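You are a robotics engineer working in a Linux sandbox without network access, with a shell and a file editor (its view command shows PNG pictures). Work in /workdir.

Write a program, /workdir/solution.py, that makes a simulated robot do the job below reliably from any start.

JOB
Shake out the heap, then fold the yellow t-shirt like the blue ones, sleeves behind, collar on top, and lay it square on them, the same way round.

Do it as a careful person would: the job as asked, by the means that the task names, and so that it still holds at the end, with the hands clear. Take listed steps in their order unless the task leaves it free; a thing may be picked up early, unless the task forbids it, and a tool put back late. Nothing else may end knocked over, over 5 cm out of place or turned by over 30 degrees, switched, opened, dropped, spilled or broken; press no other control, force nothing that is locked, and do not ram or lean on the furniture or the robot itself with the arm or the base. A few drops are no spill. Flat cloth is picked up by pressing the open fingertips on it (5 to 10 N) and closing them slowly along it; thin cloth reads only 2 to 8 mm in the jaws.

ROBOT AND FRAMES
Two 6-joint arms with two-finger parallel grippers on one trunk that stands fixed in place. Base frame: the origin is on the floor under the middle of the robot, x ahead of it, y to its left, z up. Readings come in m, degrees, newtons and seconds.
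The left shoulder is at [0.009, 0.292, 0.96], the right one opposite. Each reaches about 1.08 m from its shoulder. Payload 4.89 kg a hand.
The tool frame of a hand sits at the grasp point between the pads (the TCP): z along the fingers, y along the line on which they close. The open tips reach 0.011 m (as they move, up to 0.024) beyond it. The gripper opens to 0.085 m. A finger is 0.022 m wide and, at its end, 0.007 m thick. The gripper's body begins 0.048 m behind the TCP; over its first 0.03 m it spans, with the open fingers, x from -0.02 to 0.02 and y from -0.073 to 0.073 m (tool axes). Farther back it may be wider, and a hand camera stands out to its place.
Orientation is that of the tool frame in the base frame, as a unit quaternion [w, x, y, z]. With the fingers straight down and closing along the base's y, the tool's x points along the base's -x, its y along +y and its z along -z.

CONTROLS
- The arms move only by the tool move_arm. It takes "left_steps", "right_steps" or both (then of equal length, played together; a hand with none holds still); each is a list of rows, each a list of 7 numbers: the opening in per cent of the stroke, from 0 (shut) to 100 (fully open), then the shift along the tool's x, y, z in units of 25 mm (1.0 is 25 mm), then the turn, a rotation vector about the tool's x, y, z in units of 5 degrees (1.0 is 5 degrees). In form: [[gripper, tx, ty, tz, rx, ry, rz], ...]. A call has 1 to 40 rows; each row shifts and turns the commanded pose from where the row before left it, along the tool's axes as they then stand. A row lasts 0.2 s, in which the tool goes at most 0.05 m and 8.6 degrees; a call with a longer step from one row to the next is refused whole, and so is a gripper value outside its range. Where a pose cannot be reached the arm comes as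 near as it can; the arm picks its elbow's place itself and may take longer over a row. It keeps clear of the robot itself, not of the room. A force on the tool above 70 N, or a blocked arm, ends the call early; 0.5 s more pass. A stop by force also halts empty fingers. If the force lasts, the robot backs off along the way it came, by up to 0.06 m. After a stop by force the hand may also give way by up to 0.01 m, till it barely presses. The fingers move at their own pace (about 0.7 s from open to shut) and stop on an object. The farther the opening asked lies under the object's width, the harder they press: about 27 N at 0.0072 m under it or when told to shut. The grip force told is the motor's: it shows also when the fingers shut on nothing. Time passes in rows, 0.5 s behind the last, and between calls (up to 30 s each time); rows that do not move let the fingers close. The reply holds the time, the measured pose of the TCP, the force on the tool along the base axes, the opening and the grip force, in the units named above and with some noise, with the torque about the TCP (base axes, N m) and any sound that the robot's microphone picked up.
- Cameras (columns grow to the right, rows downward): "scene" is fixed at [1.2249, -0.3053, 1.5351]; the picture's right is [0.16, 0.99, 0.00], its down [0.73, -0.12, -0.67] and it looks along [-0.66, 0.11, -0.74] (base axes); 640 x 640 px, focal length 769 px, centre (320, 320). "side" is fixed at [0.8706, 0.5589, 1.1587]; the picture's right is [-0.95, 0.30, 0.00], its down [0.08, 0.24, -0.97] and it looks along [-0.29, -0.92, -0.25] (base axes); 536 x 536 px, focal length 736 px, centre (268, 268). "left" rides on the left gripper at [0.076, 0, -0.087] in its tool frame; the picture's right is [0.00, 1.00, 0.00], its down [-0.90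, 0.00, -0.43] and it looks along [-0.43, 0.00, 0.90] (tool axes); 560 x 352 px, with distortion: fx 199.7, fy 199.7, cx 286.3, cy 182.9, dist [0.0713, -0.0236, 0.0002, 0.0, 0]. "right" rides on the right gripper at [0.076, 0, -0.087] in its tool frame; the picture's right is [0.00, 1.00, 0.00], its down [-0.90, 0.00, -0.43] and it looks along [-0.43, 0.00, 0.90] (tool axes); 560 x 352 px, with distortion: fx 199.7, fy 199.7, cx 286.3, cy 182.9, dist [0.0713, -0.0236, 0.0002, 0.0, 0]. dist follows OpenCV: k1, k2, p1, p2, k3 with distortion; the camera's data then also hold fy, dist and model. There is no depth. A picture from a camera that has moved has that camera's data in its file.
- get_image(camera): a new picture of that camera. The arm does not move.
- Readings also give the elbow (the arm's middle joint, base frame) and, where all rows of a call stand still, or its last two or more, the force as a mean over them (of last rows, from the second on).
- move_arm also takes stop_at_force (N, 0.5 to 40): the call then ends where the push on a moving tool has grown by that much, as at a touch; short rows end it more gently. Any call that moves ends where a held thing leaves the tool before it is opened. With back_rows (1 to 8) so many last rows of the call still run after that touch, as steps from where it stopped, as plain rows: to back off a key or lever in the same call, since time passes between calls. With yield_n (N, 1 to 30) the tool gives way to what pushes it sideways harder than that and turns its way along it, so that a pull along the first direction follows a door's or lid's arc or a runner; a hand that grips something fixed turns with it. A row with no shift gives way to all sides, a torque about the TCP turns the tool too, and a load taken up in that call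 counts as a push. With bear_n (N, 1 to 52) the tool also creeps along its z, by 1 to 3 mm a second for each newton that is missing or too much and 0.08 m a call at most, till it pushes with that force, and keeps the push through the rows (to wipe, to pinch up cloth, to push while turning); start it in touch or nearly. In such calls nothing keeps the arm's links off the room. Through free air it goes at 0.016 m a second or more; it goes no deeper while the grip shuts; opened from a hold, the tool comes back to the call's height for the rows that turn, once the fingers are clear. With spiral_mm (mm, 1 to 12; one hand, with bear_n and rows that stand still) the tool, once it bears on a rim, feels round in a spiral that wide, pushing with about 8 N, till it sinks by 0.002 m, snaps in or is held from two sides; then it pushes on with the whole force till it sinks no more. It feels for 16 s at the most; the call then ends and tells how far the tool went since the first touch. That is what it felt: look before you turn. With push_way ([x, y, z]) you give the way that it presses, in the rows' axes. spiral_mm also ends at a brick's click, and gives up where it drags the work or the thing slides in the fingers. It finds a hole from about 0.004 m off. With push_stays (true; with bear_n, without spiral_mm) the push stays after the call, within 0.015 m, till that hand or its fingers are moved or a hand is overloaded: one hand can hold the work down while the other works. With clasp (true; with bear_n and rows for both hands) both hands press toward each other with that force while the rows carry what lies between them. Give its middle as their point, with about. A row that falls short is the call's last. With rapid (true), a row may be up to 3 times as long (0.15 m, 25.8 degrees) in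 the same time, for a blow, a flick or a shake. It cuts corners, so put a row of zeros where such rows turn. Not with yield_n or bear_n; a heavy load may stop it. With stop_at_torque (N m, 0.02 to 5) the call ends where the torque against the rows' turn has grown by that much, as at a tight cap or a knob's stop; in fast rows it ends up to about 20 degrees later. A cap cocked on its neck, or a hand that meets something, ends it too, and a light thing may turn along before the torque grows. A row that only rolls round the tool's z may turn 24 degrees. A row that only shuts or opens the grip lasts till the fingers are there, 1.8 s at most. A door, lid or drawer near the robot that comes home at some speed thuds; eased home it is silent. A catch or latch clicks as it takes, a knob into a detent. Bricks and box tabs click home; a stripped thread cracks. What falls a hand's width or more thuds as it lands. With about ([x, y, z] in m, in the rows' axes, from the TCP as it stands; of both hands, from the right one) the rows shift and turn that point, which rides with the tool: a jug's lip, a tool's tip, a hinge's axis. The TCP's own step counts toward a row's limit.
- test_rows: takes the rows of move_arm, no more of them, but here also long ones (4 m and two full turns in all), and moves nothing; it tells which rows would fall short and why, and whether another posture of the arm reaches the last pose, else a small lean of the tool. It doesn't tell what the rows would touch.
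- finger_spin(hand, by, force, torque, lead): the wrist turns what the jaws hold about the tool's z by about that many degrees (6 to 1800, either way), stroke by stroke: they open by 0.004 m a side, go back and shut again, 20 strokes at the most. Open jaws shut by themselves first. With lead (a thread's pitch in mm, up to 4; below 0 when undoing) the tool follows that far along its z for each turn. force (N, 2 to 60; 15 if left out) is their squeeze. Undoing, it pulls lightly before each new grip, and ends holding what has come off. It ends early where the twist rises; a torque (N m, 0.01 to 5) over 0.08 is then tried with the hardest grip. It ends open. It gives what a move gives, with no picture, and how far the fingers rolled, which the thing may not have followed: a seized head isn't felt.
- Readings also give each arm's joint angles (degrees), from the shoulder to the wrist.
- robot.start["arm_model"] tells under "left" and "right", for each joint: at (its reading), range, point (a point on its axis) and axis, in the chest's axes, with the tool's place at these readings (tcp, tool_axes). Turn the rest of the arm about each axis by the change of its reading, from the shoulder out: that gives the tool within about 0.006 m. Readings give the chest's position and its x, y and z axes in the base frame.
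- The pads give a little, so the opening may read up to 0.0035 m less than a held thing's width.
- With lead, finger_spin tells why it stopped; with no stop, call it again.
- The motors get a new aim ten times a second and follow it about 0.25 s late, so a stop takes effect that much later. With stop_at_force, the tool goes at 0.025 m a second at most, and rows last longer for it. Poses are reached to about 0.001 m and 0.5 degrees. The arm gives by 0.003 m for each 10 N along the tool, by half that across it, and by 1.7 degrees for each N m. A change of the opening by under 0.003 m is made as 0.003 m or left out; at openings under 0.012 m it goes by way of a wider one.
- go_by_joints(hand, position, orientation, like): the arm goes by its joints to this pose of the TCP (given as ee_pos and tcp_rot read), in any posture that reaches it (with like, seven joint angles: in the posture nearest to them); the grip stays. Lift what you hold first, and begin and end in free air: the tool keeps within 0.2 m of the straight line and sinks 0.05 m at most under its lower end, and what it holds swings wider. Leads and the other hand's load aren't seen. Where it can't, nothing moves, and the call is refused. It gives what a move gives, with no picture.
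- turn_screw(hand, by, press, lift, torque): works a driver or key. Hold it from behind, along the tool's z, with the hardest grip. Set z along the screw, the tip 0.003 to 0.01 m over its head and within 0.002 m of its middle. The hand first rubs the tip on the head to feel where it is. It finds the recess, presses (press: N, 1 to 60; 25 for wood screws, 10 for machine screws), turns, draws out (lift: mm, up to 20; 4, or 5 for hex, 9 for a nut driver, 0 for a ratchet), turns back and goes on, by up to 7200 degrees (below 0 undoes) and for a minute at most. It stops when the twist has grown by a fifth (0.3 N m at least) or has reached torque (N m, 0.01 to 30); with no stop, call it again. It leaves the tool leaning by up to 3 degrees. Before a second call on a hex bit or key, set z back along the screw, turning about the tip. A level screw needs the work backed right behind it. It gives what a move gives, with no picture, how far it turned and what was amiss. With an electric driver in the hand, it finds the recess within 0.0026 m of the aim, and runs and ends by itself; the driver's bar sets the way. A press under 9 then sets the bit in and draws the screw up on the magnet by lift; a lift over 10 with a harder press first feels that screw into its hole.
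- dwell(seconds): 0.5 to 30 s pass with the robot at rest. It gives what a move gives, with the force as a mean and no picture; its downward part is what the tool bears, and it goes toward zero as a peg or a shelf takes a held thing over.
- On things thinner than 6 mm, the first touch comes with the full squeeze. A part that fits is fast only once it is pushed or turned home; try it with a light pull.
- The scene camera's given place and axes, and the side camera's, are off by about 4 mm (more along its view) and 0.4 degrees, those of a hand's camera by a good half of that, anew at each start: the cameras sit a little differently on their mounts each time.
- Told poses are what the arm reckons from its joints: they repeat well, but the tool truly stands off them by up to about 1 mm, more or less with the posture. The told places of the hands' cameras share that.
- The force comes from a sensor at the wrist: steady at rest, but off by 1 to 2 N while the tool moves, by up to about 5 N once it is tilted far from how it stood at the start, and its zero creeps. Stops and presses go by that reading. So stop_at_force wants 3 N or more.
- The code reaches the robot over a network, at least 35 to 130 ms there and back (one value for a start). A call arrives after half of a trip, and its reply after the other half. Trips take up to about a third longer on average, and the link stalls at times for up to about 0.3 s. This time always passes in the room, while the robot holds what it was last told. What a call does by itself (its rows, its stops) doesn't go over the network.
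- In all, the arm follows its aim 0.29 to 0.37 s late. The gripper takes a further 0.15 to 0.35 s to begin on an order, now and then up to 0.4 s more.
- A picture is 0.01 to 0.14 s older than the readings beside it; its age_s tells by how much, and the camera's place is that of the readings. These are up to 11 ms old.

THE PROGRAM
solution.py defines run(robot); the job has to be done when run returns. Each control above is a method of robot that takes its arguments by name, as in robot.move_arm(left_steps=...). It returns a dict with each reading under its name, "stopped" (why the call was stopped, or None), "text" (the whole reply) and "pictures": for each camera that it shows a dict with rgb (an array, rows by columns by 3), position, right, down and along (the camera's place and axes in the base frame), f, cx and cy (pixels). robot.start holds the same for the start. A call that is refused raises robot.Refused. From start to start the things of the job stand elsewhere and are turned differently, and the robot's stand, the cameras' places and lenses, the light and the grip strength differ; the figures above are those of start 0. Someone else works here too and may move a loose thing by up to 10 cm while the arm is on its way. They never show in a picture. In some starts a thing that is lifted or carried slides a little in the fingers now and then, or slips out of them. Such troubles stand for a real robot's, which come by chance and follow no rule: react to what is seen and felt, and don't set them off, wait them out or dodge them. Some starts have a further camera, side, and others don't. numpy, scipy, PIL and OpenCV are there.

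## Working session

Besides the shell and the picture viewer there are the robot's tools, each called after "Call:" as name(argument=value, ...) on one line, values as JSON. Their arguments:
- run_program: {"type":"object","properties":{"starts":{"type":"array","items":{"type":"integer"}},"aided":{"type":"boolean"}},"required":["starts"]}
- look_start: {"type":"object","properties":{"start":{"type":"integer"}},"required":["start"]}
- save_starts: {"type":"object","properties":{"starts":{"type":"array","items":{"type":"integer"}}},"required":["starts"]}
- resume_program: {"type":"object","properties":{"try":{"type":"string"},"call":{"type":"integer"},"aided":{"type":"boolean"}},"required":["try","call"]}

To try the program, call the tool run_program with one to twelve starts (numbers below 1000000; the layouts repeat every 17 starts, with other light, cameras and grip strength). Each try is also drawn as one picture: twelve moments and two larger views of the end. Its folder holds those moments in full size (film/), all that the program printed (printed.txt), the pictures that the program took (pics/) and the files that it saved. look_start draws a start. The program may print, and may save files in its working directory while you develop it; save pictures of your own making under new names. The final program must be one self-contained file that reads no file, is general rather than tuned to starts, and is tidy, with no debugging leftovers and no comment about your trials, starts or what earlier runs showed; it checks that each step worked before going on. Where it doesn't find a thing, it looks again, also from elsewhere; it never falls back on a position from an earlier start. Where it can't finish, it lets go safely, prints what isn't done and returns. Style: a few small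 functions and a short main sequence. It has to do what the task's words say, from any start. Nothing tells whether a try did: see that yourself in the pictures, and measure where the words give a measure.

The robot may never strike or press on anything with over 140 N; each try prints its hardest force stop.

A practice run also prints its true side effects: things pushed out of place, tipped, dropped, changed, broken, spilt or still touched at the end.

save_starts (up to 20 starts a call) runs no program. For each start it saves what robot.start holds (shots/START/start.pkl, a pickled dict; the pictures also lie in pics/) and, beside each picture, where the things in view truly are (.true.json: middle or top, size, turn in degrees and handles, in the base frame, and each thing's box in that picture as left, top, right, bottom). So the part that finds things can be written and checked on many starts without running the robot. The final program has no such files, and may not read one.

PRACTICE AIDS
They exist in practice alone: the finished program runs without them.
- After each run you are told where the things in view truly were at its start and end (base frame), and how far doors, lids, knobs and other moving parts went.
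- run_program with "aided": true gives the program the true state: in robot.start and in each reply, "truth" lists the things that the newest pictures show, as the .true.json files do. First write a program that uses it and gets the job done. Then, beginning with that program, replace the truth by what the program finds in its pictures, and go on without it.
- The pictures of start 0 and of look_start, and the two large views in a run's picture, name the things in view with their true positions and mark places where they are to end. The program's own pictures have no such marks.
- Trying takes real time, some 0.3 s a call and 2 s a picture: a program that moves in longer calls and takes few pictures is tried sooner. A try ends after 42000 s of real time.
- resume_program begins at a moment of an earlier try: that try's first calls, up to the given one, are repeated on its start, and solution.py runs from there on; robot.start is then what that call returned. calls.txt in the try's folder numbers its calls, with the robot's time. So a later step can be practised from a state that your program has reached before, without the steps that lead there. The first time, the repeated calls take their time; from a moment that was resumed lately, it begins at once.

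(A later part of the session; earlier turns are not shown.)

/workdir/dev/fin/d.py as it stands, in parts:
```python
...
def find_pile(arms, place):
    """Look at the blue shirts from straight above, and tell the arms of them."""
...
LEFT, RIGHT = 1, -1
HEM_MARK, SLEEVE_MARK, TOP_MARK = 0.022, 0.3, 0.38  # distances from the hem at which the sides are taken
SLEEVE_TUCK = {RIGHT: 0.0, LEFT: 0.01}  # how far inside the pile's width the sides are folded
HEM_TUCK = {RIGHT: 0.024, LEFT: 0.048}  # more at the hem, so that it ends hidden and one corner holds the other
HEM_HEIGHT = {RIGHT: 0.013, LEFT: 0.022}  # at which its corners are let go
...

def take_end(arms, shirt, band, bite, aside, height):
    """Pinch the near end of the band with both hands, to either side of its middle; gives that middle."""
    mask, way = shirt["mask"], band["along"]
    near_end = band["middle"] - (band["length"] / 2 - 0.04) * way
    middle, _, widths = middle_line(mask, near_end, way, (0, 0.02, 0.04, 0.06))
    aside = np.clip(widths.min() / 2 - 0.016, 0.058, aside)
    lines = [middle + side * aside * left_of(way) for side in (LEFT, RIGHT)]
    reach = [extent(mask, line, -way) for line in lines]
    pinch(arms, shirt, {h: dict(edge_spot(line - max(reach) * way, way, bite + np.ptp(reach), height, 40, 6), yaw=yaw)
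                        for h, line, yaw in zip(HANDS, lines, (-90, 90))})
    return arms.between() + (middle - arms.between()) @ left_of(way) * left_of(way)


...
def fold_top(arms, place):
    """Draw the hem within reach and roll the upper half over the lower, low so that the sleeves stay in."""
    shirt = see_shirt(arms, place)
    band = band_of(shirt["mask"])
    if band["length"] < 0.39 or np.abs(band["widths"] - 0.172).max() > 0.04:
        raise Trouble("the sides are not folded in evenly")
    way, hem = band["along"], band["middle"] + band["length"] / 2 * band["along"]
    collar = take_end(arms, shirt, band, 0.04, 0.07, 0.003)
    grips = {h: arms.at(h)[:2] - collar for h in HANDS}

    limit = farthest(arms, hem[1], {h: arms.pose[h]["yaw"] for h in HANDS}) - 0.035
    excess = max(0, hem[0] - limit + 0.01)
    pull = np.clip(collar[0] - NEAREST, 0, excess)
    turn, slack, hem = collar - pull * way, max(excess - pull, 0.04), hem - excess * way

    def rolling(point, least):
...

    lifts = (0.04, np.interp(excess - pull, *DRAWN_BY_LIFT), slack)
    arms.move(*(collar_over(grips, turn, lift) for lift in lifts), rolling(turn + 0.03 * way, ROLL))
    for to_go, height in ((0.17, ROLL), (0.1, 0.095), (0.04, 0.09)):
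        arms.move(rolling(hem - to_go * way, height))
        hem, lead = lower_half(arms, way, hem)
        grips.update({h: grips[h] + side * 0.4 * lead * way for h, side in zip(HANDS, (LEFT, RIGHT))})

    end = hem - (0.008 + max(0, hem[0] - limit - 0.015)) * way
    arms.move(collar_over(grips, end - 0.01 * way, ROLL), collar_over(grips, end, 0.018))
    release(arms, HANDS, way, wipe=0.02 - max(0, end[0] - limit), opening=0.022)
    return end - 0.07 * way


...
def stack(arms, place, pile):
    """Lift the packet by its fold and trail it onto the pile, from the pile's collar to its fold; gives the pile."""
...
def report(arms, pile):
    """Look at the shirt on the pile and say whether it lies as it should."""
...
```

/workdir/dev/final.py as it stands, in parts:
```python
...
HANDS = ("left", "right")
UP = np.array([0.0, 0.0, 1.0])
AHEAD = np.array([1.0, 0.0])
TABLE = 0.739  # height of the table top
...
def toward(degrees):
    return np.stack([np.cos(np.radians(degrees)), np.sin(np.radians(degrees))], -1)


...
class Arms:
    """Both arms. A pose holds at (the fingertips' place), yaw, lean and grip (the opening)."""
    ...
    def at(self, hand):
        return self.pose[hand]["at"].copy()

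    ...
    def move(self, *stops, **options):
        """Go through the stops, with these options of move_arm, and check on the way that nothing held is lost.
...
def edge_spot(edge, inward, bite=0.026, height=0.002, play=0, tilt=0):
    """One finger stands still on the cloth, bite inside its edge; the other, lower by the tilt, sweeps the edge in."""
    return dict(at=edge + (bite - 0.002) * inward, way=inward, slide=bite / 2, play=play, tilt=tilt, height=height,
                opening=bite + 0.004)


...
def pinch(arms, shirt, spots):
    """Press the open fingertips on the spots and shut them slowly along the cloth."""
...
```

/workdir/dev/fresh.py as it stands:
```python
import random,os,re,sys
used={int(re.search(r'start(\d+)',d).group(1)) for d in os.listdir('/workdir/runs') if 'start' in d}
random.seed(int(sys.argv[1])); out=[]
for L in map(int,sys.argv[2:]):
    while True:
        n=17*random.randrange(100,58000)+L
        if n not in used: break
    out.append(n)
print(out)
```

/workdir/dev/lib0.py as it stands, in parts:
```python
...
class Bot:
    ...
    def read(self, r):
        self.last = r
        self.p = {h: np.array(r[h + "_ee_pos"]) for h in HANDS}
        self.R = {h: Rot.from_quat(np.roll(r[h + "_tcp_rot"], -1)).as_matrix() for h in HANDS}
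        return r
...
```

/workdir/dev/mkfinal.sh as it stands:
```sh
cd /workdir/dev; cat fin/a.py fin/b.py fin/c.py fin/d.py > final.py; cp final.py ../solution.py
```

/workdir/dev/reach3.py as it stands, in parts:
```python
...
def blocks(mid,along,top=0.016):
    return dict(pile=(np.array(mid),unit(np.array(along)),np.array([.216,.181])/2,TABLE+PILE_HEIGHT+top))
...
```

View /tmp/a.png

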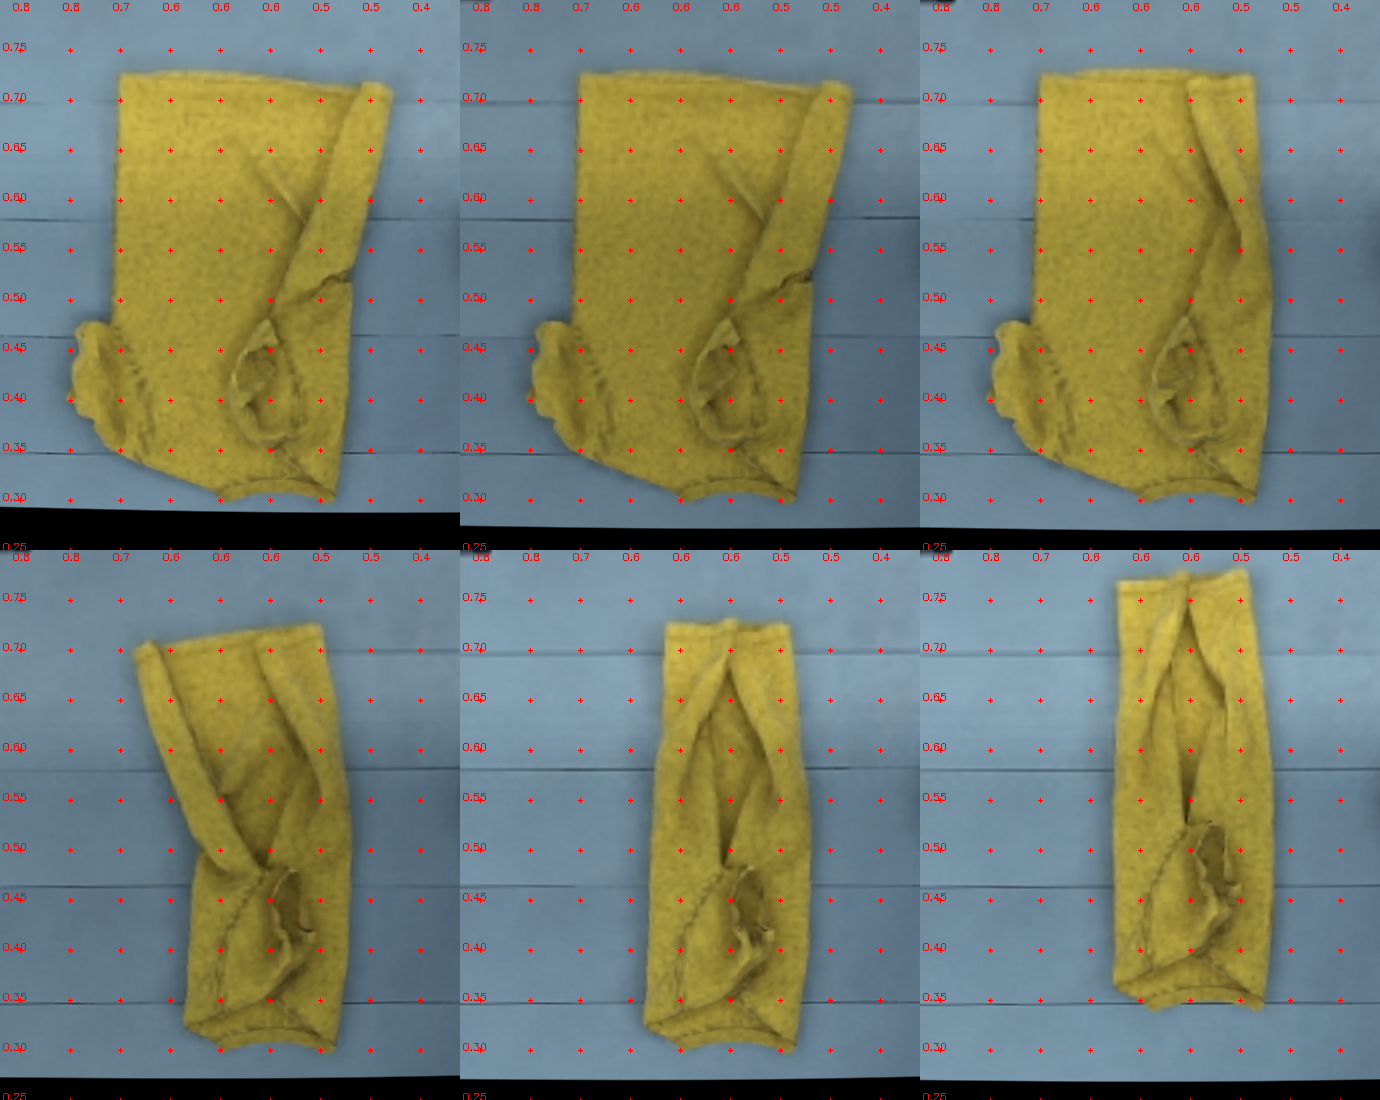

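```bash
cd /workdir/dev; python - <<'E'
import re
p='fin/d.py'; 
import glob
for p in glob.glob('fin/*.py'):
    s=open(p).read(); o=s
    s=s.replace('SLEEVE_TUCK = {RIGHT: 0.0, LEFT: 0.01}','SLEEVE_TUCK = {RIGHT: 0.0, LEFT: 0.007}')
    s=s.replace('HEM_TUCK = {RIGHT: 0.024, LEFT: 0.048}','HEM_TUCK = {RIGHT: 0.028, LEFT: 0.043}')
    s=s.replace('''def take_end(arms, shirt, band, bite, aside, height):
    """Pinch the near end of the band with both hands, to either side of its middle; gives that middle."""
''','''def take_end(arms, shirt, band, least, aside, height):
    """Pinch the near end of the band with both hands, to either side of its middle; gives that middle.

    The fingers bite in by the least amount given, and deeper where a corner lies back, so that they get every layer.
    """
''')
    s=s.replace('''    pinch(arms, shirt, {h: dict(edge_spot(line - max(reach) * way, way, bite + np.ptp(reach), height, 40, 6), yaw=yaw)
''','''    bite = max(least, 0.035 + np.ptp(reach))
    pinch(arms, shirt, {h: dict(edge_spot(line - max(reach) * way, way, bite, height, 40, 6), yaw=yaw)
''')
    s=s.replace('take_end(arms, shirt, band, 0.04, 0.07, 0.003)','take_end(arms, shirt, band, 0.053, 0.07, 0.003)')
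    s=s.replace('''if band["length"] < 0.39 or np.abs(band["widths"] - 0.172).max() > 0.04:''','''if band["length"] < 0.39 or band["widths"].min() < 0.115 or band["widths"].max() > 0.215:''')
    s=s.replace('end = hem - (0.008 + max','end = hem - (0.012 + max')
    s=s.replace('bite = max(least, 0.035 + np.ptp(reach))','bite = max(least, 0.034 + np.ptp(reach))')
    if s!=o: open(p,'w').write(s); print('changed',p)
E
bash mkfinal.sh; diff final_030.py final.py; python lint.py final.py; awk 'length>120' final.py
cat > exp6.py <<'E'


# ---------------------------------------------------------------- DEV experiment
def show(r, tag):
    if "clock" in r and tag != "pic":
        print(tag, r["clock"], r.get("stopped") or "", *(f"{h[0]} {np.round(r[h+'_ee_pos'],3)} w{r[h+'_width']}" for h in HANDS))
    for t in r.get("truth", []):
        if "yellow" in t["name"] and tag == "pic": print("    truth", t.get("own_corners"), t.get("neck")); break

class Spy:
    def __init__(self, robot): self.r, self.start, self.Refused, self.watch = robot, robot.start, robot.Refused, False
    def get_image(self, **k):
        r = self.r.get_image(**k); show(r, "pic"); return r
    def move_arm(self, **k):
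        r = self.r.move_arm(**k)
        show(r, f"move {len(k.get('left_steps', k.get('right_steps')))}")
        if self.watch: self.get_image(camera="left")
        return r

_pile_in = pile_in
def run(robot):
    global pile_in
    np.set_printoptions(precision=3, suppress=True)
    spy = Spy(robot); arms = Arms(spy); show(robot.start, "start")
    arms.blocks["wall"] = (np.array([1.37, 0]), AHEAD, np.array([0.5, 2]), TABLE + 0.18)
    arms.blocks["pile"] = (np.array([0.513, 0.24]), toward(20), np.array([0.106, 0.089]), TABLE + 0.058)
    place = fold_top(arms, np.array([0.55, 0.55]))
    pile = find_pile(arms, np.array([0.513, 0.24]))
    spy.watch = True
    def hook(pictures):
        print("TILT")
        arms.move(dict(right=dict(at=arms.at("right") + 0.022 * UP), left={}, rows=3), dict(left={}, right={}, rows=3))
        print("LEVEL")
        arms.move(dict(right=dict(at=arms.at("right") - 0.022 * UP), left={}, rows=4), dict(left={}, right={}, rows=2))
        return _pile_in(pictures)
    pile_in = hook
    pile = stack(arms, place, pile)
    spy.watch = False
    report(arms, pile)
E
cat final.py exp6.py > ../solution.py; python -c "import ast;ast.parse(open('../solution.py').read())"
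```

```text
changed fin/d.py
866,867c866,868
< SLEEVE_TUCK = {RIGHT: 0.0, LEFT: 0.01}  # how far inside the pile's width the sides are folded
< HEM_TUCK = {RIGHT: 0.016, LEFT: 0.03}  # more at the hem, so that it ends hidden under the shoulders
---
> SLEEVE_TUCK = {RIGHT: 0.0, LEFT: 0.007}  # how far inside the pile's width the sides are folded
> HEM_TUCK = {RIGHT: 0.028, LEFT: 0.043}  # more at the hem, so that it ends hidden and one corner holds the other
> HEM_HEIGHT = {RIGHT: 0.013, LEFT: 0.022}  # at which its corners are let go
890c891,892
<     tuck, height, arch = (HEM_TUCK[side], 0.013, 0.4) if mark == HEM_MARK else (SLEEVE_TUCK[side], 0.02, 0.58)
---
>     at_hem = mark == HEM_MARK
>     tuck, height, arch = (HEM_TUCK[side], HEM_HEIGHT[side], 0.4) if at_hem else (SLEEVE_TUCK[side], 0.02, 0.58)
920,921c922,926
< def take_end(arms, shirt, band, bite, aside, height):
<     """Pinch the near end of the band with both hands, to either side of its middle; gives that middle."""
---
> def take_end(arms, shirt, band, least, aside, height):
>     """Pinch the near end of the band with both hands, to either side of its middle; gives that middle.
> 
>     The fingers bite in by the least amount given, and deeper where a corner lies back, so that they get every layer.
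>     """
928c933,934
<     pinch(arms, shirt, {h: dict(edge_spot(line - max(reach) * way, way, bite + np.ptp(reach), height, 40, 6), yaw=yaw)
---
>     bite = max(least, 0.034 + np.ptp(reach))
>     pinch(arms, shirt, {h: dict(edge_spot(line - max(reach) * way, way, bite, height, 40, 6), yaw=yaw)
934c940
<     """Where the edge that faces out ends at the hem, and where it ends at the fold if that is in view."""
---
>     """Where the edge that faces out ends at the hem and at the fold; None for an end that is not in view."""
939c945
<         raise Missed("the hem is not where it should be")
---
>         return None, None
948,949c954,958
< def lower_half(arms, way):
<     """The middle of the hem, and how far the fold's right end leads its left, seen from the hands on the collar."""
---
> def lower_half(arms, way, expected):
>     """The middle of the hem, and how far the fold's right end leads its left, seen from the hands on the collar.
> 
>     While the hanging top hides a corner, the hem counts as lying where it is expected.
>     """
952,953c961,962
<     if abs((corners[1] - corners[0]) @ way) > 0.06:
<         raise Missed("the hem is not where it should be")
---
>     if any(corner is None for corner in corners) or abs((corners[1] - corners[0]) @ way) > 0.04:
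>         return expected, 0
967c976
<     if band["length"] < 0.39 or np.abs(band["widths"] - 0.172).max() > 0.04:
---
>     if band["length"] < 0.39 or band["widths"].min() < 0.115 or band["widths"].max() > 0.215:
970c979
<     collar = take_end(arms, shirt, band, 0.04, 0.07, 0.003)
---
>     collar = take_end(arms, shirt, band, 0.053, 0.07, 0.003)
985c994
<         hem, lead = lower_half(arms, way)
---
>         hem, lead = lower_half(arms, way, hem)
988c997
<     end = hem - (0.008 + max(0, hem[0] - limit - 0.015)) * way
---
>     end = hem - (0.012 + max(0, hem[0] - limit - 0.015)) * way
unused globals []
shadows arm_shape a
shadows arm_shape b
shadows best_postures a
shadows best_postures b
shadows blend a
shadows blend b
shadows row_between a
shadows row_between b
shadows rows_needed a
shadows rows_needed b
shadows bridge a
shadows bridge b
shadows follow a
shadows follow b
shadows colours b
shadows cover a
shadows cover b
shadows corners_to_lift a
shadows corners_to_lift b
shadows merit a
shadows merit b
unused methods []
unused methods []
long arm_shape 24
unused methods []
long fold_top 28
long stack 23
long move 25
```

Call:
resume_program(try="030_start849094", call=94, aided=true)

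```text
start 849094: the program ran to its end; ended at 217 s after 51 calls; force stops 0; side effects: none; picture: runs/034_start849094/film.png
truly, at the start (base frame, m): small yellow t-shirt middle [0.717, 0.096, 0.772], its own corners (two of the hem, then the upper outer ends) [[0.643, 0.066, 0.741], [0.709, 0.097, 0.741], [0.795, 0.018, 0.741], [0.64, 0.151, 0.741]], the middle of its top edge [0.804, 0.101, 0.745], 20% lying open; folded blue t-shirt middle [0.518, 0.242, 0.771], turned -70.0 degrees; folded blue t-shirt middle [0.521, 0.236, 0.75], turned -73.0 degrees
truly, at the end (base frame, m): small yellow t-shirt middle [0.504, 0.246, 0.796], its own corners (two of the hem, then the upper outer ends) [[0.583, 0.275, 0.793], [0.618, 0.213, 0.787], [0.532, 0.253, 0.794], [0.474, 0.315, 0.794]], the middle of its top edge [0.601, 0.295, 0.783], 27% lying open; folded blue t-shirt middle [0.518, 0.242, 0.771], turned -70.0 degrees; folded blue t-shirt middle [0.521, 0.236, 0.75], turned -73.0 degrees
37, 0.609, 0.749]] [0.563, 0.562, 0.742]
    truth [[0.529, 0.537, 0.753], [0.527, 0.532, 0.748], [0.448, 0.565, 0.766], [0.437, 0.609, 0.749]] [0.563, 0.562, 0.742]
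move 4 191.5  l [0.359 0.611 0.77 ] w0.0413 r [0.359 0.473 0.773] w0.0415
    truth [[0.528, 0.538, 0.754], [0.526, 0.532, 0.748], [0.447, 0.566, 0.765], [0.436, 0.609, 0.75]] [0.561, 0.563, 0.742]
move 6 194.4  l [0.378 0.61  0.772] w0.0077 r [0.376 0.483 0.772] w0.0065
    truth [[0.528, 0.539, 0.754], [0.528, 0.534, 0.748], [0.449, 0.567, 0.765], [0.437, 0.61, 0.75]] [0.56, 0.565, 0.742]
move 8 196.9  l [0.482 0.606 1.055] w0.0067 r [0.468 0.475 1.055] w0.006
    truth [[0.474, 0.549, 0.859], [0.482, 0.51, 0.856], [0.483, 0.558, 0.947], [0.478, 0.613, 0.96]] [0.506, 0.545, 0.841]
move 7 200.0  l [0.649 0.354 1.045] w0.0067 r [0.682 0.237 1.046] w0.006
    truth [[0.667, 0.3, 0.847], [0.702, 0.244, 0.844], [0.673, 0.309, 0.932], [0.645, 0.359, 0.948]] [0.705, 0.314, 0.83]
    truth [[0.667, 0.3, 0.847], [0.702, 0.244, 0.844], [0.673, 0.309, 0.932], [0.645, 0.359, 0.948]] [0.704, 0.313, 0.83]
    truth [[0.668, 0.3, 0.847], [0.702, 0.244, 0.844], [0.673, 0.309, 0.932], [0.645, 0.359, 0.948]] [0.704, 0.313, 0.83]
TILT
move 6 203.0  l [0.65  0.354 1.045] w0.0067 r [0.683 0.237 1.067] w0.006
    truth [[0.672, 0.292, 0.849], [0.712, 0.229, 0.865], [0.673, 0.301, 0.937], [0.647, 0.356, 0.947]] [0.71, 0.291, 0.84]
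LEVEL
move 6 205.1  l [0.65  0.354 1.045] w0.0067 r [0.683 0.238 1.046] w0.006
    truth [[0.667, 0.304, 0.845], [0.704, 0.24, 0.844], [0.674, 0.302, 0.924], [0.646, 0.361, 0.948]] [0.698, 0.315, 0.828]
move 8 207.9  l [0.529 0.315 0.951] w0.0067 r [0.571 0.201 0.95 ] w0.0055
    truth [[0.592, 0.277, 0.783], [0.638, 0.22, 0.784], [0.563, 0.263, 0.815], [0.527, 0.323, 0.854]] [0.626, 0.304, 0.757]
move 8 210.2  l [0.415 0.275 0.825] w0.0067 r [0.46  0.162 0.823] w0.0055
    truth [[0.583, 0.275, 0.794], [0.618, 0.213, 0.787], [0.534, 0.254, 0.795], [0.475, 0.314, 0.794]] [0.607, 0.298, 0.783]
move 7 212.4  l [0.387 0.265 0.885] w0.03 r [0.431 0.152 0.883] w0.0305
    truth [[0.583, 0.275, 0.793], [0.618, 0.213, 0.787], [0.532, 0.253, 0.794], [0.474, 0.315, 0.794]] [0.601, 0.295, 0.783]
move 18 216.9  l [0.455 0.8   1.124] w0.0847 r [0.553 0.238 1.068] w0.0852
    truth [[0.583, 0.275, 0.793], [0.618, 0.213, 0.787], [0.532, 0.253, 0.794], [0.474, 0.315, 0.794]] [0.601, 0.295, 0.783]
Done: the shirt lies folded on the pile, its edges within 0.9 cm and its size within 1.2 cm of the pile's.
```

```bash
cd /workdir/runs; head -42 034_start849094/printed.txt | cut -c1-170; ls 034_start849094/pics | grep png | tr '\n' ' '; python - <<'E'
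from PIL import Image
import glob
fs=sorted(glob.glob('034_start849094/pics/*.png'))
print(len(fs))
sel=[f for f in fs][3:]
sel=[sel[i] for i in (0,1,2,4,7,8,-5,-3,-1)]
print(sel)
ims=[Image.open(f) for f in sel]
W,H=560,352
o=Image.new('RGB',(W*3,H*3))
for i,m in enumerate(ims): o.paste(m,((i%3)*W,(i//3)*H))
o.save('/tmp/a.png')
E
```

```text
start 149.7  l [0.541 0.548 1.209] w0.0852 r [ 0.449 -0.349  1.125] w0.0852
move 1 150.6  l [0.578 0.55  1.209] w0.0852 r [ 0.449 -0.35   1.124] w0.0852
    truth [[0.804, 0.536, 0.758], [0.801, 0.533, 0.749], [0.504, 0.56, 0.759], [0.506, 0.522, 0.773]] [0.381, 0.553, 0.742]
move 20 155.9  l [0.384 0.602 0.848] w0.0571 r [0.387 0.481 0.851] w0.0571
    truth [[0.804, 0.536, 0.758], [0.801, 0.533, 0.749], [0.504, 0.56, 0.759], [0.506, 0.522, 0.773]] [0.381, 0.553, 0.742]
    truth [[0.804, 0.536, 0.758], [0.801, 0.533, 0.749], [0.504, 0.56, 0.759], [0.506, 0.522, 0.773]] [0.381, 0.553, 0.742]
move 4 158.2  l [0.387 0.601 0.767] w0.0571 r [0.388 0.481 0.768] w0.0571
move 6 161.3  l [0.414 0.601 0.767] w0.006 r [0.414 0.487 0.768] w0.0043
move 9 164.2  l [0.341 0.601 0.972] w0.0048 r [0.34  0.484 0.969] w0.0041
move 9 166.8  l [0.372 0.603 0.942] w0.0048 r [0.37  0.485 0.94 ] w0.0041
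move 1 167.7  l [0.367 0.606 0.946] w0.0048 r [0.364 0.487 0.944] w0.0041
    truth [[0.527, 0.535, 0.758], [0.524, 0.531, 0.749], [0.367, 0.565, 0.826], [0.398, 0.609, 0.786]] [0.358, 0.56, 0.92]
    truth [[0.527, 0.535, 0.758], [0.524, 0.531, 0.749], [0.367, 0.565, 0.826], [0.396, 0.61, 0.786]] [0.358, 0.56, 0.92]
move 3 169.7  l [0.436 0.606 0.891] w0.0048 r [0.43  0.488 0.89 ] w0.0041
    truth [[0.527, 0.535, 0.758], [0.524, 0.531, 0.749], [0.41, 0.569, 0.779], [0.43, 0.608, 0.75]] [0.427, 0.561, 0.865]
    truth [[0.527, 0.535, 0.758], [0.524, 0.531, 0.749], [0.41, 0.57, 0.779], [0.43, 0.608, 0.75]] [0.427, 0.561, 0.865]
move 3 171.8  l [0.498 0.602 0.851] w0.0048 r [0.488 0.484 0.85 ] w0.0041
    truth [[0.527, 0.535, 0.758], [0.524, 0.531, 0.749], [0.439, 0.566, 0.767], [0.431, 0.608, 0.75]] [0.487, 0.559, 0.825]
    truth [[0.527, 0.535, 0.758], [0.524, 0.531, 0.749], [0.439, 0.566, 0.767], [0.431, 0.608, 0.75]] [0.487, 0.559, 0.825]
move 4 174.0  l [0.528 0.602 0.779] w0.0048 r [0.511 0.485 0.778] w0.0041
move 7 176.2  l [0.559 0.602 0.839] w0.0216 r [0.542 0.483 0.836] w0.0221
move 14 179.7  l [0.454 0.8   1.125] w0.0852 r [0.562 0.238 1.065] w0.0852
    truth [[0.529, 0.537, 0.753], [0.527, 0.532, 0.748], [0.448, 0.565, 0.766], [0.437, 0.609, 0.749]] [0.563, 0.562, 0.742]
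move 14 183.9  l [0.488 0.544 1.098] w0.0852 r [ 0.449 -0.35   1.121] w0.0852
    truth [[0.529, 0.537, 0.753], [0.527, 0.532, 0.748], [0.448, 0.565, 0.766], [0.437, 0.609, 0.749]] [0.563, 0.562, 0.742]
    truth [[0.529, 0.537, 0.753], [0.527, 0.532, 0.748], [0.448, 0.565, 0.766], [0.437, 0.609, 0.749]] [0.563, 0.562, 0.742]
move 19 189.2  l [0.357 0.612 0.85 ] w0.0413 r [0.358 0.473 0.854] w0.0415
    truth [[0.529, 0.537, 0.753], [0.527, 0.532, 0.748], [0.448, 0.565, 0.766], [0.437, 0.609, 0.749]] [0.563, 0.562, 0.742]
    truth [[0.529, 0.537, 0.753], [0.527, 0.532, 0.748], [0.448, 0.565, 0.766], [0.437, 0.609, 0.749]] [0.563, 0.562, 0.742]
    truth [[0.529, 0.537, 0.753], [0.527, 0.532, 0.748], [0.448, 0.565, 0.766], [0.437, 0.609, 0.749]] [0.563, 0.562, 0.742]
move 4 191.5  l [0.359 0.611 0.77 ] w0.0413 r [0.359 0.473 0.773] w0.0415
    truth [[0.528, 0.538, 0.754], [0.526, 0.532, 0.748], [0.447, 0.566, 0.765], [0.436, 0.609, 0.75]] [0.561, 0.563, 0.742]
move 6 194.4  l [0.378 0.61  0.772] w0.0077 r [0.376 0.483 0.772] w0.0065
    truth [[0.528, 0.539, 0.754], [0.528, 0.534, 0.748], [0.449, 0.567, 0.765], [0.437, 0.61, 0.75]] [0.56, 0.565, 0.742]
move 8 196.9  l [0.482 0.606 1.055] w0.0067 r [0.468 0.475 1.055] w0.006
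    truth [[0.474, 0.549, 0.859], [0.482, 0.51, 0.856], [0.483, 0.558, 0.947], [0.478, 0.613, 0.96]] [0.506, 0.545, 0.841]
move 7 200.0  l [0.649 0.354 1.045] w0.0067 r [0.682 0.237 1.046] w0.006
    truth [[0.667, 0.3, 0.847], [0.702, 0.244, 0.844], [0.673, 0.309, 0.932], [0.645, 0.359, 0.948]] [0.705, 0.314, 0.83]
    truth [[0.667, 0.3, 0.847], [0.702, 0.244, 0.844], [0.673, 0.309, 0.932], [0.645, 0.359, 0.948]] [0.704, 0.313, 0.83]
    truth [[0.668, 0.3, 0.847], [0.702, 0.244, 0.844], [0.673, 0.309, 0.932], [0.645, 0.359, 0.948]] [0.704, 0.313, 0.83]
TILT
move 6 203.0  l [0.65  0.354 1.045] w0.0067 r [0.683 0.237 1.067] w0.006
119_left.png 122_left.png 123_right.png 130_left.png 131_right.png 133_left.png 134_right.png 136_left.png 137_right.png 142_right.png 145_left.png 146_left.png 148_left.png 149_left.png 150_right.png 152_left.png 155_left.png 157_left.png 159_left.png 160_left.png 161_right.png 163_left.png 166_left.png 168_left.png 170_left.png 172_left.png 175_right.png 27
['034_start849094/pics/130_left.png', '034_start849094/pics/131_right.png', '034_start849094/pics/133_left.png', '034_start849094/pics/136_left.png', '034_start849094/pics/145_left.png', '034_start849094/pics/146_left.png', '034_start849094/pics/166_left.png', '034_start849094/pics/170_left.png', '034_start849094/pics/175_right.png']
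```

View /tmp/a.png

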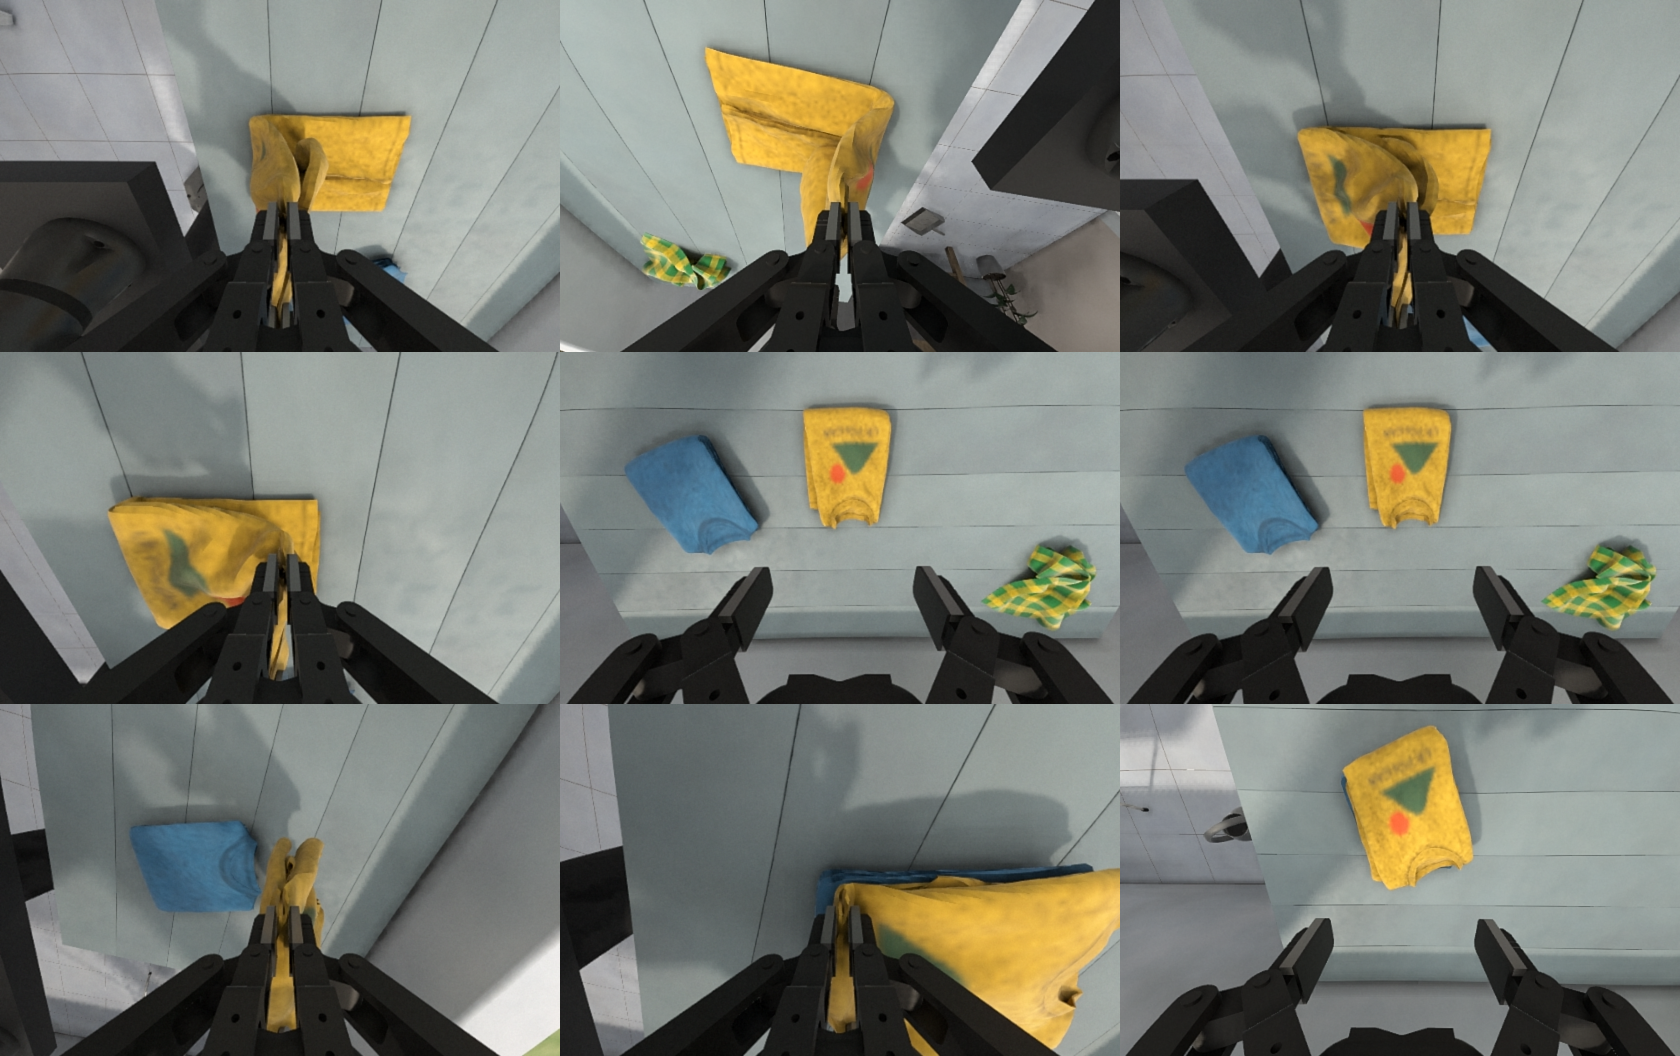

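View /workdir/runs/034_start849094/film.png

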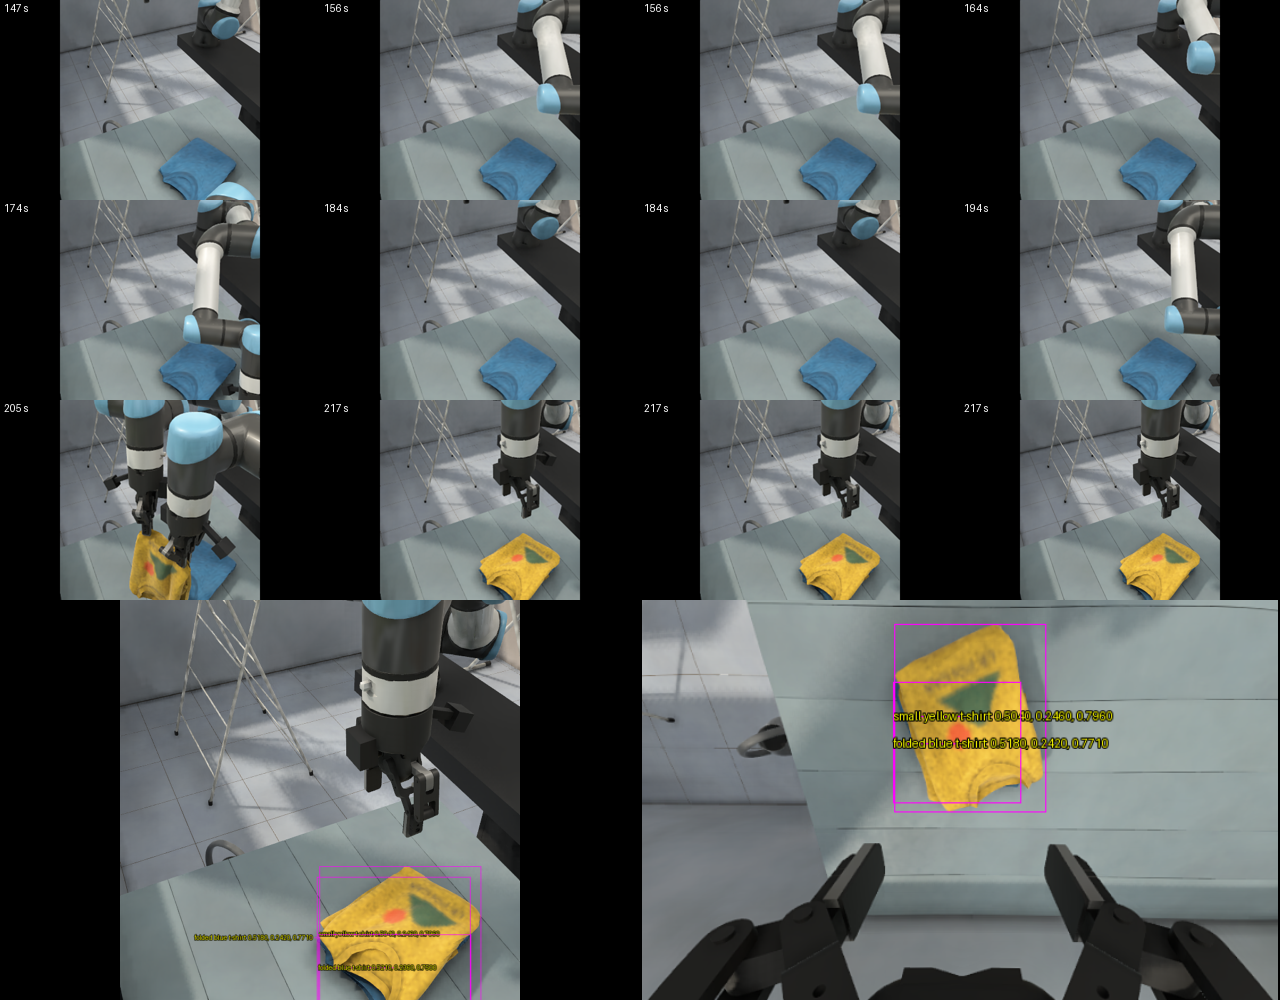

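```bash
cd /workdir/dev; python - <<'E'
p='fin/d.py'; s=open(p).read()
s=s.replace('''def take_end(arms, shirt, band, least, aside, height):
    """Pinch the near end of the band with both hands, to either side of its middle; gives that middle.

    The fingers bite in by the least amount given, and deeper where a corner lies back, so that they get every layer.
    """
''','''def take_end(arms, shirt, band, bite, aside, height):
    """Pinch the near end of the band with both hands, to either side of its middle; gives that middle."""
''')
s=s.replace('bite = max(least, 0.034 + np.ptp(reach))','bite = max(bite, 0.034 + np.ptp(reach))  # deeper if the end lies askew')
s=s.replace('take_end(arms, shirt, band, 0.053, 0.07, 0.003)','take_end(arms, shirt, band, 0.053, 0.07, 0.003)  # so deep that the turned-in shoulders are held too')
s=s.replace('end = hem - (0.012 + max','end = hem - (0.015 + max')
s=s.replace('# more at the hem, so that it ends hidden and one corner holds the other','# more at the hem, so that it ends hidden under the shoulders')
open(p,'w').write(s)
E
bash mkfinal.sh; diff final_030.py final.py; awk 'length>120' final.py; cmp final.py ../solution.py && echo same; timeout 500 python t5.py slid 0 12 | tail -8; python fresh.py 2030 12 3 6 16 7 10 5 11 14 1 15 8; cp final.py final_035.py; cp -r fin fin_035
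```

```text
866,867c866,868
< SLEEVE_TUCK = {RIGHT: 0.0, LEFT: 0.01}  # how far inside the pile's width the sides are folded
< HEM_TUCK = {RIGHT: 0.016, LEFT: 0.03}  # more at the hem, so that it ends hidden under the shoulders
---
> SLEEVE_TUCK = {RIGHT: 0.0, LEFT: 0.007}  # how far inside the pile's width the sides are folded
> HEM_TUCK = {RIGHT: 0.028, LEFT: 0.043}  # more at the hem, so that it ends hidden under the shoulders
> HEM_HEIGHT = {RIGHT: 0.013, LEFT: 0.022}  # at which its corners are let go
890c891,892
<     tuck, height, arch = (HEM_TUCK[side], 0.013, 0.4) if mark == HEM_MARK else (SLEEVE_TUCK[side], 0.02, 0.58)
---
>     at_hem = mark == HEM_MARK
>     tuck, height, arch = (HEM_TUCK[side], HEM_HEIGHT[side], 0.4) if at_hem else (SLEEVE_TUCK[side], 0.02, 0.58)
928c930,931
<     pinch(arms, shirt, {h: dict(edge_spot(line - max(reach) * way, way, bite + np.ptp(reach), height, 40, 6), yaw=yaw)
---
>     bite = max(bite, 0.034 + np.ptp(reach))  # deeper if the end lies askew
>     pinch(arms, shirt, {h: dict(edge_spot(line - max(reach) * way, way, bite, height, 40, 6), yaw=yaw)
934c937
<     """Where the edge that faces out ends at the hem, and where it ends at the fold if that is in view."""
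---
>     """Where the edge that faces out ends at the hem and at the fold; None for an end that is not in view."""
939c942
<         raise Missed("the hem is not where it should be")
---
>         return None, None
948,949c951,955
< def lower_half(arms, way):
<     """The middle of the hem, and how far the fold's right end leads its left, seen from the hands on the collar."""
---
> def lower_half(arms, way, expected):
>     """The middle of the hem, and how far the fold's right end leads its left, seen from the hands on the collar.
> 
>     While the hanging top hides a corner, the hem counts as lying where it is expected.
>     """
952,953c958,959
<     if abs((corners[1] - corners[0]) @ way) > 0.06:
<         raise Missed("the hem is not where it should be")
---
>     if any(corner is None for corner in corners) or abs((corners[1] - corners[0]) @ way) > 0.04:
>         return expected, 0
967c973
<     if band["length"] < 0.39 or np.abs(band["widths"] - 0.172).max() > 0.04:
---
>     if band["length"] < 0.39 or band["widths"].min() < 0.115 or band["widths"].max() > 0.215:
970c976
<     collar = take_end(arms, shirt, band, 0.04, 0.07, 0.003)
---
>     collar = take_end(arms, shirt, band, 0.053, 0.07, 0.003)  # so deep that the turned-in shoulders are held too
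985c991
<         hem, lead = lower_half(arms, way)
---
>         hem, lead = lower_half(arms, way, hem)
988c994
<     end = hem - (0.008 + max(0, hem[0] - limit - 0.015)) * way
---
>     end = hem - (0.015 + max(0, hem[0] - limit - 0.015)) * way
same
0 0 78 0 Done: the shirt lies folded on the pile, its edges within 0.9 cm and its size within 0.7 cm of the pile's.
0 2 107 29 Done: the shirt lies folded on the pile, its edges within 1.0 cm and its size within 0.6 cm of the pile's.
0 3 94 10 Done: the shirt lies folded on the pile, its edges within 0.9 cm and its size within 0.6 cm of the pile's.
12 0 83 0 Done: the shirt lies folded on the pile, its edges within 0.9 cm and its size within 0.7 cm of the pile's.
12 2 261 81 A step failed: the arms have no room for this move.
A step failed: the shirt would not lie flat.
Not done: the yellow shirt does not lie folded on the blue ones.
12 3 96 13 Done: the shirt lies folded on the pile, its edges within 0.9 cm and its size within 0.7 cm of the pile's.
[320054, 430647, 416166, 559775, 3390, 524290, 764597, 512136, 488305, 426599, 925801, 149302]
```

```bash
cd /workdir/dev; cat t5.py; sed -n 1,140p mock2.py
```

```text
import sys,glob,os,io,contextlib
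from mock2 import *
from util import load
class NS(dict):
    __getattr__=dict.__getitem__
def module():
    mod={}; exec(open('final.py').read(),mod); mod['V']={}; return mod
if sys.argv[1]=='relay':
    for run in sorted(glob.glob('/workdir/runs/028*')+glob.glob('/workdir/runs/026*')):
        mod=module(); S=NS(mod); fs=sorted(glob.glob(run+'/pics/*.png'))
        piles=[q for q in [S.pile_in([dict(load(f),opening=0.085)]) for f in fs[:9] if f.endswith('right.png') and abs(load(f)['position'][2]-1.159)<0.01] if q]
        for f in fs[4:]:
            p=dict(load(f),opening=0.085)
            if not f.endswith('left.png') or p['position'][2]<1.25: continue
            sh=S.footprint([p]); hem=sh and S.find_hem(sh)
            if hem and S.lies_flat(sh,hem): break
        else: continue
        if not piles: continue
        m=Mock(0,mod); m.releases=20; m.z=0.75; arms=S.Arms(m); q=piles[-1]
        arms.blocks['pile']=(q['middle'],q['along'],np.array([q['length'],q['width']])/2,S.TABLE+0.058)
        arms.blocks['wall']=(np.array([1.37,0]),S.AHEAD,np.array([0.5,2]),S.TABLE+0.18)
        arms.doubted=sh['middle']; S.look(arms,sh['middle'],left=S.above(sh['middle'],0.56))
        try: r=S.lay_out(arms,sh,hem,S.lane_beside(q)); r=(np.round(r,3),{h:(round(p['yaw']),np.round(p['lean'])) for h,p in arms.picked.items()})
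        except Exception as e: r=repr(e)
        print(os.path.basename(run),S.shoulders_match(sh,hem),np.round(hem['middle'],3),r)
else:
    class Slid(Mock):
        def move_arm(s,**kw):
            s.k+=1
            if s.k in s.faults and min(s.r['left_width'],s.r['right_width'])<0.005 or (s.k in s.faults and 'bear_n' in kw):
                n=len(kw.get('left_steps') or kw['right_steps']); row=max(1,(2*n)//3) if 'bear_n' not in kw else n
                if all(v[row-1][0]==0 for k,v in kw.items() if 'steps' in k):
                    r=super().move_arm(**{k:(v[:row] if 'steps' in k else v) for k,v in kw.items()}); s.hit+=1
                    return dict(r,stopped=f'stopped in row {row} (left hand): the held thing left the tool; the commanded pose is now the measured one')
            return super().move_arm(**kw)
    for n in map(int,sys.argv[2:]):
        for step in (0,2,3):
            mod=module(); m=Slid(n,mod); m.k=m.hit=0; m.faults=set(range(0,300,step)) if step else ()
            b=io.StringIO()
            with contextlib.redirect_stdout(b): mod['run'](m)
            print(n,step,m.k,m.hit,b.getvalue().strip())
"""offline dry run with flat decals for the cloth"""
import pickle, json, sys, time, numpy as np, cv2
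from scipy.spatial.transform import Rotation as Rot
class Refused(Exception): pass
HALF=np.array([(0,.16),(.25,.16),(.25,.2),(.32,.205),(.38,.15),(.43,.06),(.415,0)])
FLAT=np.vstack([HALF,HALF[-2::-1]*[1,-1]])
FLOP=np.array([(0,.16),(.22,.16),(.24,.22),(.29,.22),(.29,-.22),(.24,-.22),(.22,-.16),(0,-.16)])
class Mock:
    Refused=Refused
    def __init__(s,n,mod):
        s.start=pickle.load(open(f'/workdir/shots/{n}/start.pkl','rb')); s.mod=mod
        seen={}
        for c in ['scene','left','right','side']:
            for th in json.load(open(f'/workdir/shots/{n}/pics/000_{c}.true.json'))['things']: seen[(th['name'],tuple(th['centre']))]=th
        s.th=list(seen.values()); s.r=dict(s.start); s.r['pictures']={}
        y=s.th[0]; c=np.array(y['centre'][:2]); oc=np.array(y['own_corners'])[:,:2]
        d=(oc[2]-oc[3])/np.linalg.norm(oc[2]-oc[3]); n_=np.array([-d[1],d[0]]); A=oc[2]+.025*d; B=oc[3]-.025*d
        s.poly=np.array([A,A-.06*d+.06*n_,A-.1*d+.09*n_,B+.1*d+.09*n_,B+.06*d+.06*n_,B,B+.06*d-.06*n_,B+.1*d-.09*n_,A-.1*d-.09*n_,A-.06*d-.06*n_]); s.releases=0
        s.pile=[t for t in s.th if 'blue' in t['name']][0]; s.collar=None
    def move_arm(s,left_steps=None,right_steps=None,rapid=False,**kw):
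        r=dict(s.r); r['stopped']=None; rel=False
        for h,rows in (('left',left_steps),('right',right_steps)):
            if not rows: continue
            assert len(rows)<=40
            p=np.array(r[h+'_ee_pos']); R=Rot.from_quat(np.roll(r[h+'_tcp_rot'],-1)).as_matrix()
            taut='stop_at_force' in kw and np.linalg.norm(np.array(s.r['left_ee_pos'])-s.r['right_ee_pos'])>0.36
            if taut: rows=rows[:1]; r['stopped']='force'
            r[h+'_ft_force']=[0,(-3 if h=='left' else 3)*int(taut),0]
            for i,row in enumerate(rows):
                k=3 if rapid else 1
                assert np.linalg.norm(row[1:4])<=2*k and np.linalg.norm(row[4:])*5<=8.6*k and 0<=row[0]<=100,row
                p=p+R@np.array(row[1:4])*0.025; R=R@Rot.from_rotvec(np.array(row[4:])*5,degrees=True).as_matrix()
            if r[h+'_width']<0.005 and rows[-1][0]>10: rel=True
            r[h+'_width']=max(0.004,rows[-1][0]*0.00085)
            r[h+'_ee_pos']=p.tolist(); r[h+'_tcp_rot']=np.roll(Rot.from_matrix(R).as_quat(),1).tolist(); n=len(rows)
        if kw.get('bear_n')==4: s.poly=s.poly+(np.array(r['left_ee_pos'])-s.r['left_ee_pos'])[:2]
        if rel: s.released((np.array(s.r['left_ee_pos'])+s.r['right_ee_pos'])[:2]/2)
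        if s.releases==6 and r['left_width']<0.005 and r['left_ee_pos'][2]>0.94 and not rel: s.poly[:,0]=np.minimum(s.poly[:,0],r['left_ee_pos'][0]+0.21)
        r['clock']+=0.2*n+0.6; s.r=r; return r
    def released(s,m):
        s.releases+=1
        if s.releases==1: s.poly=FLOP*[-1,1]+m+[0.25,0]
        if s.releases==2: s.origin=m+[0.026,0]; s.poly=FLAT*[-1,1]+s.origin
        if s.releases in (3,4,5,6):
            k=-1 if s.releases<5 else 1; v=(s.poly[:,1]-s.origin[1])*k; s.poly[:,1]=s.origin[1]+k*np.minimum(v,np.where((s.poly[:,0]>s.origin[0]-0.1)&(s.releases%2==1),0.15,0.09))
        if s.releases==7:
            x=s.poly[:,0].max() if s.mod['V'].get('way')!='A' else s.poly[:,0].max()-0.21
            s.poly=np.array([(x,.09),(x-.22,.09),(x-.22,-.09),(x,-.09)])+[0,s.origin[1]]; s.z=0.75
        if s.releases==8:
            a=np.radians(s.pile['yaw']+90); M=np.array([[np.cos(a),np.sin(a)],[-np.sin(a),np.cos(a)]])
            s.poly=np.array([(-.03,.09),(.19,.09),(.19,-.09),(-.03,-.09)])@M+m; s.z=0.797
    def get_image(s,camera):
        if camera not in('left','right'): return dict(s.r,pictures={camera:s.start['pictures'][camera]})
        p=np.array(s.r[camera+'_ee_pos']); R=Rot.from_quat(np.roll(s.r[camera+'_tcp_rot'],-1)).as_matrix()
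        pic=dict(s.start['pictures'][camera],position=p+R@[.076,0,-.087],right=R@[0,1,0],down=R@[-.9023,0,-.4311],along=R@[-.4311,0,.9023])
        im=np.full((352,560,3),(130,150,155),np.uint8)
        from util import project
        def draw(poly,z,col):
            pts=np.vstack([np.linspace(a,b,20) for a,b in zip(poly,np.roll(poly,-1,0))])
            u,v=project(pic,np.c_[pts,np.full(len(pts),z)])
            ok=u>-9e3
            if ok.sum()>2: cv2.fillPoly(im,[np.rint(np.c_[u,v][ok]*16).astype(np.int32)],col,cv2.LINE_AA,4)
        a=np.radians(s.pile['yaw']+90); M=np.array([[np.cos(a),np.sin(a)],[-np.sin(a),np.cos(a)]])
        draw(np.array([(-.112,-.088),(.10,-.088),(.10,.088),(-.112,.088)])@M+s.pile['centre'][:2],.782,(60,125,185))
        draw(np.array([(.05,-.04),(.06,-.04),(.06,.04),(.05,.04)])@M+s.pile['centre'][:2],.782,(40,95,150))
        if not (s.releases==7 and s.r['left_width']<0.005): draw(s.poly,getattr(s,'z',.742),(220,170,50))
        if s.releases>=7 and s.r['left_width']>0.005: draw(s.poly.mean(0)+np.array([(0,0),(.03,0),(.03,.03),(0,.03)]),s.z,(230,70,50))
        pic['rgb']=im
        return dict(pictures={camera:pic})
if __name__=='__main__':
    for n in sys.argv[1:]:
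        mod={}; exec(open('/workdir/solution.py').read(),mod)
        if 'V' in mod: mod['V']['echo']=True
        t=time.time(); m=Mock(int(n),mod); print('START',n); mod['run'](m); print('END clock',round(m.r['clock']),'cpu',round(time.time()-t,1))
```

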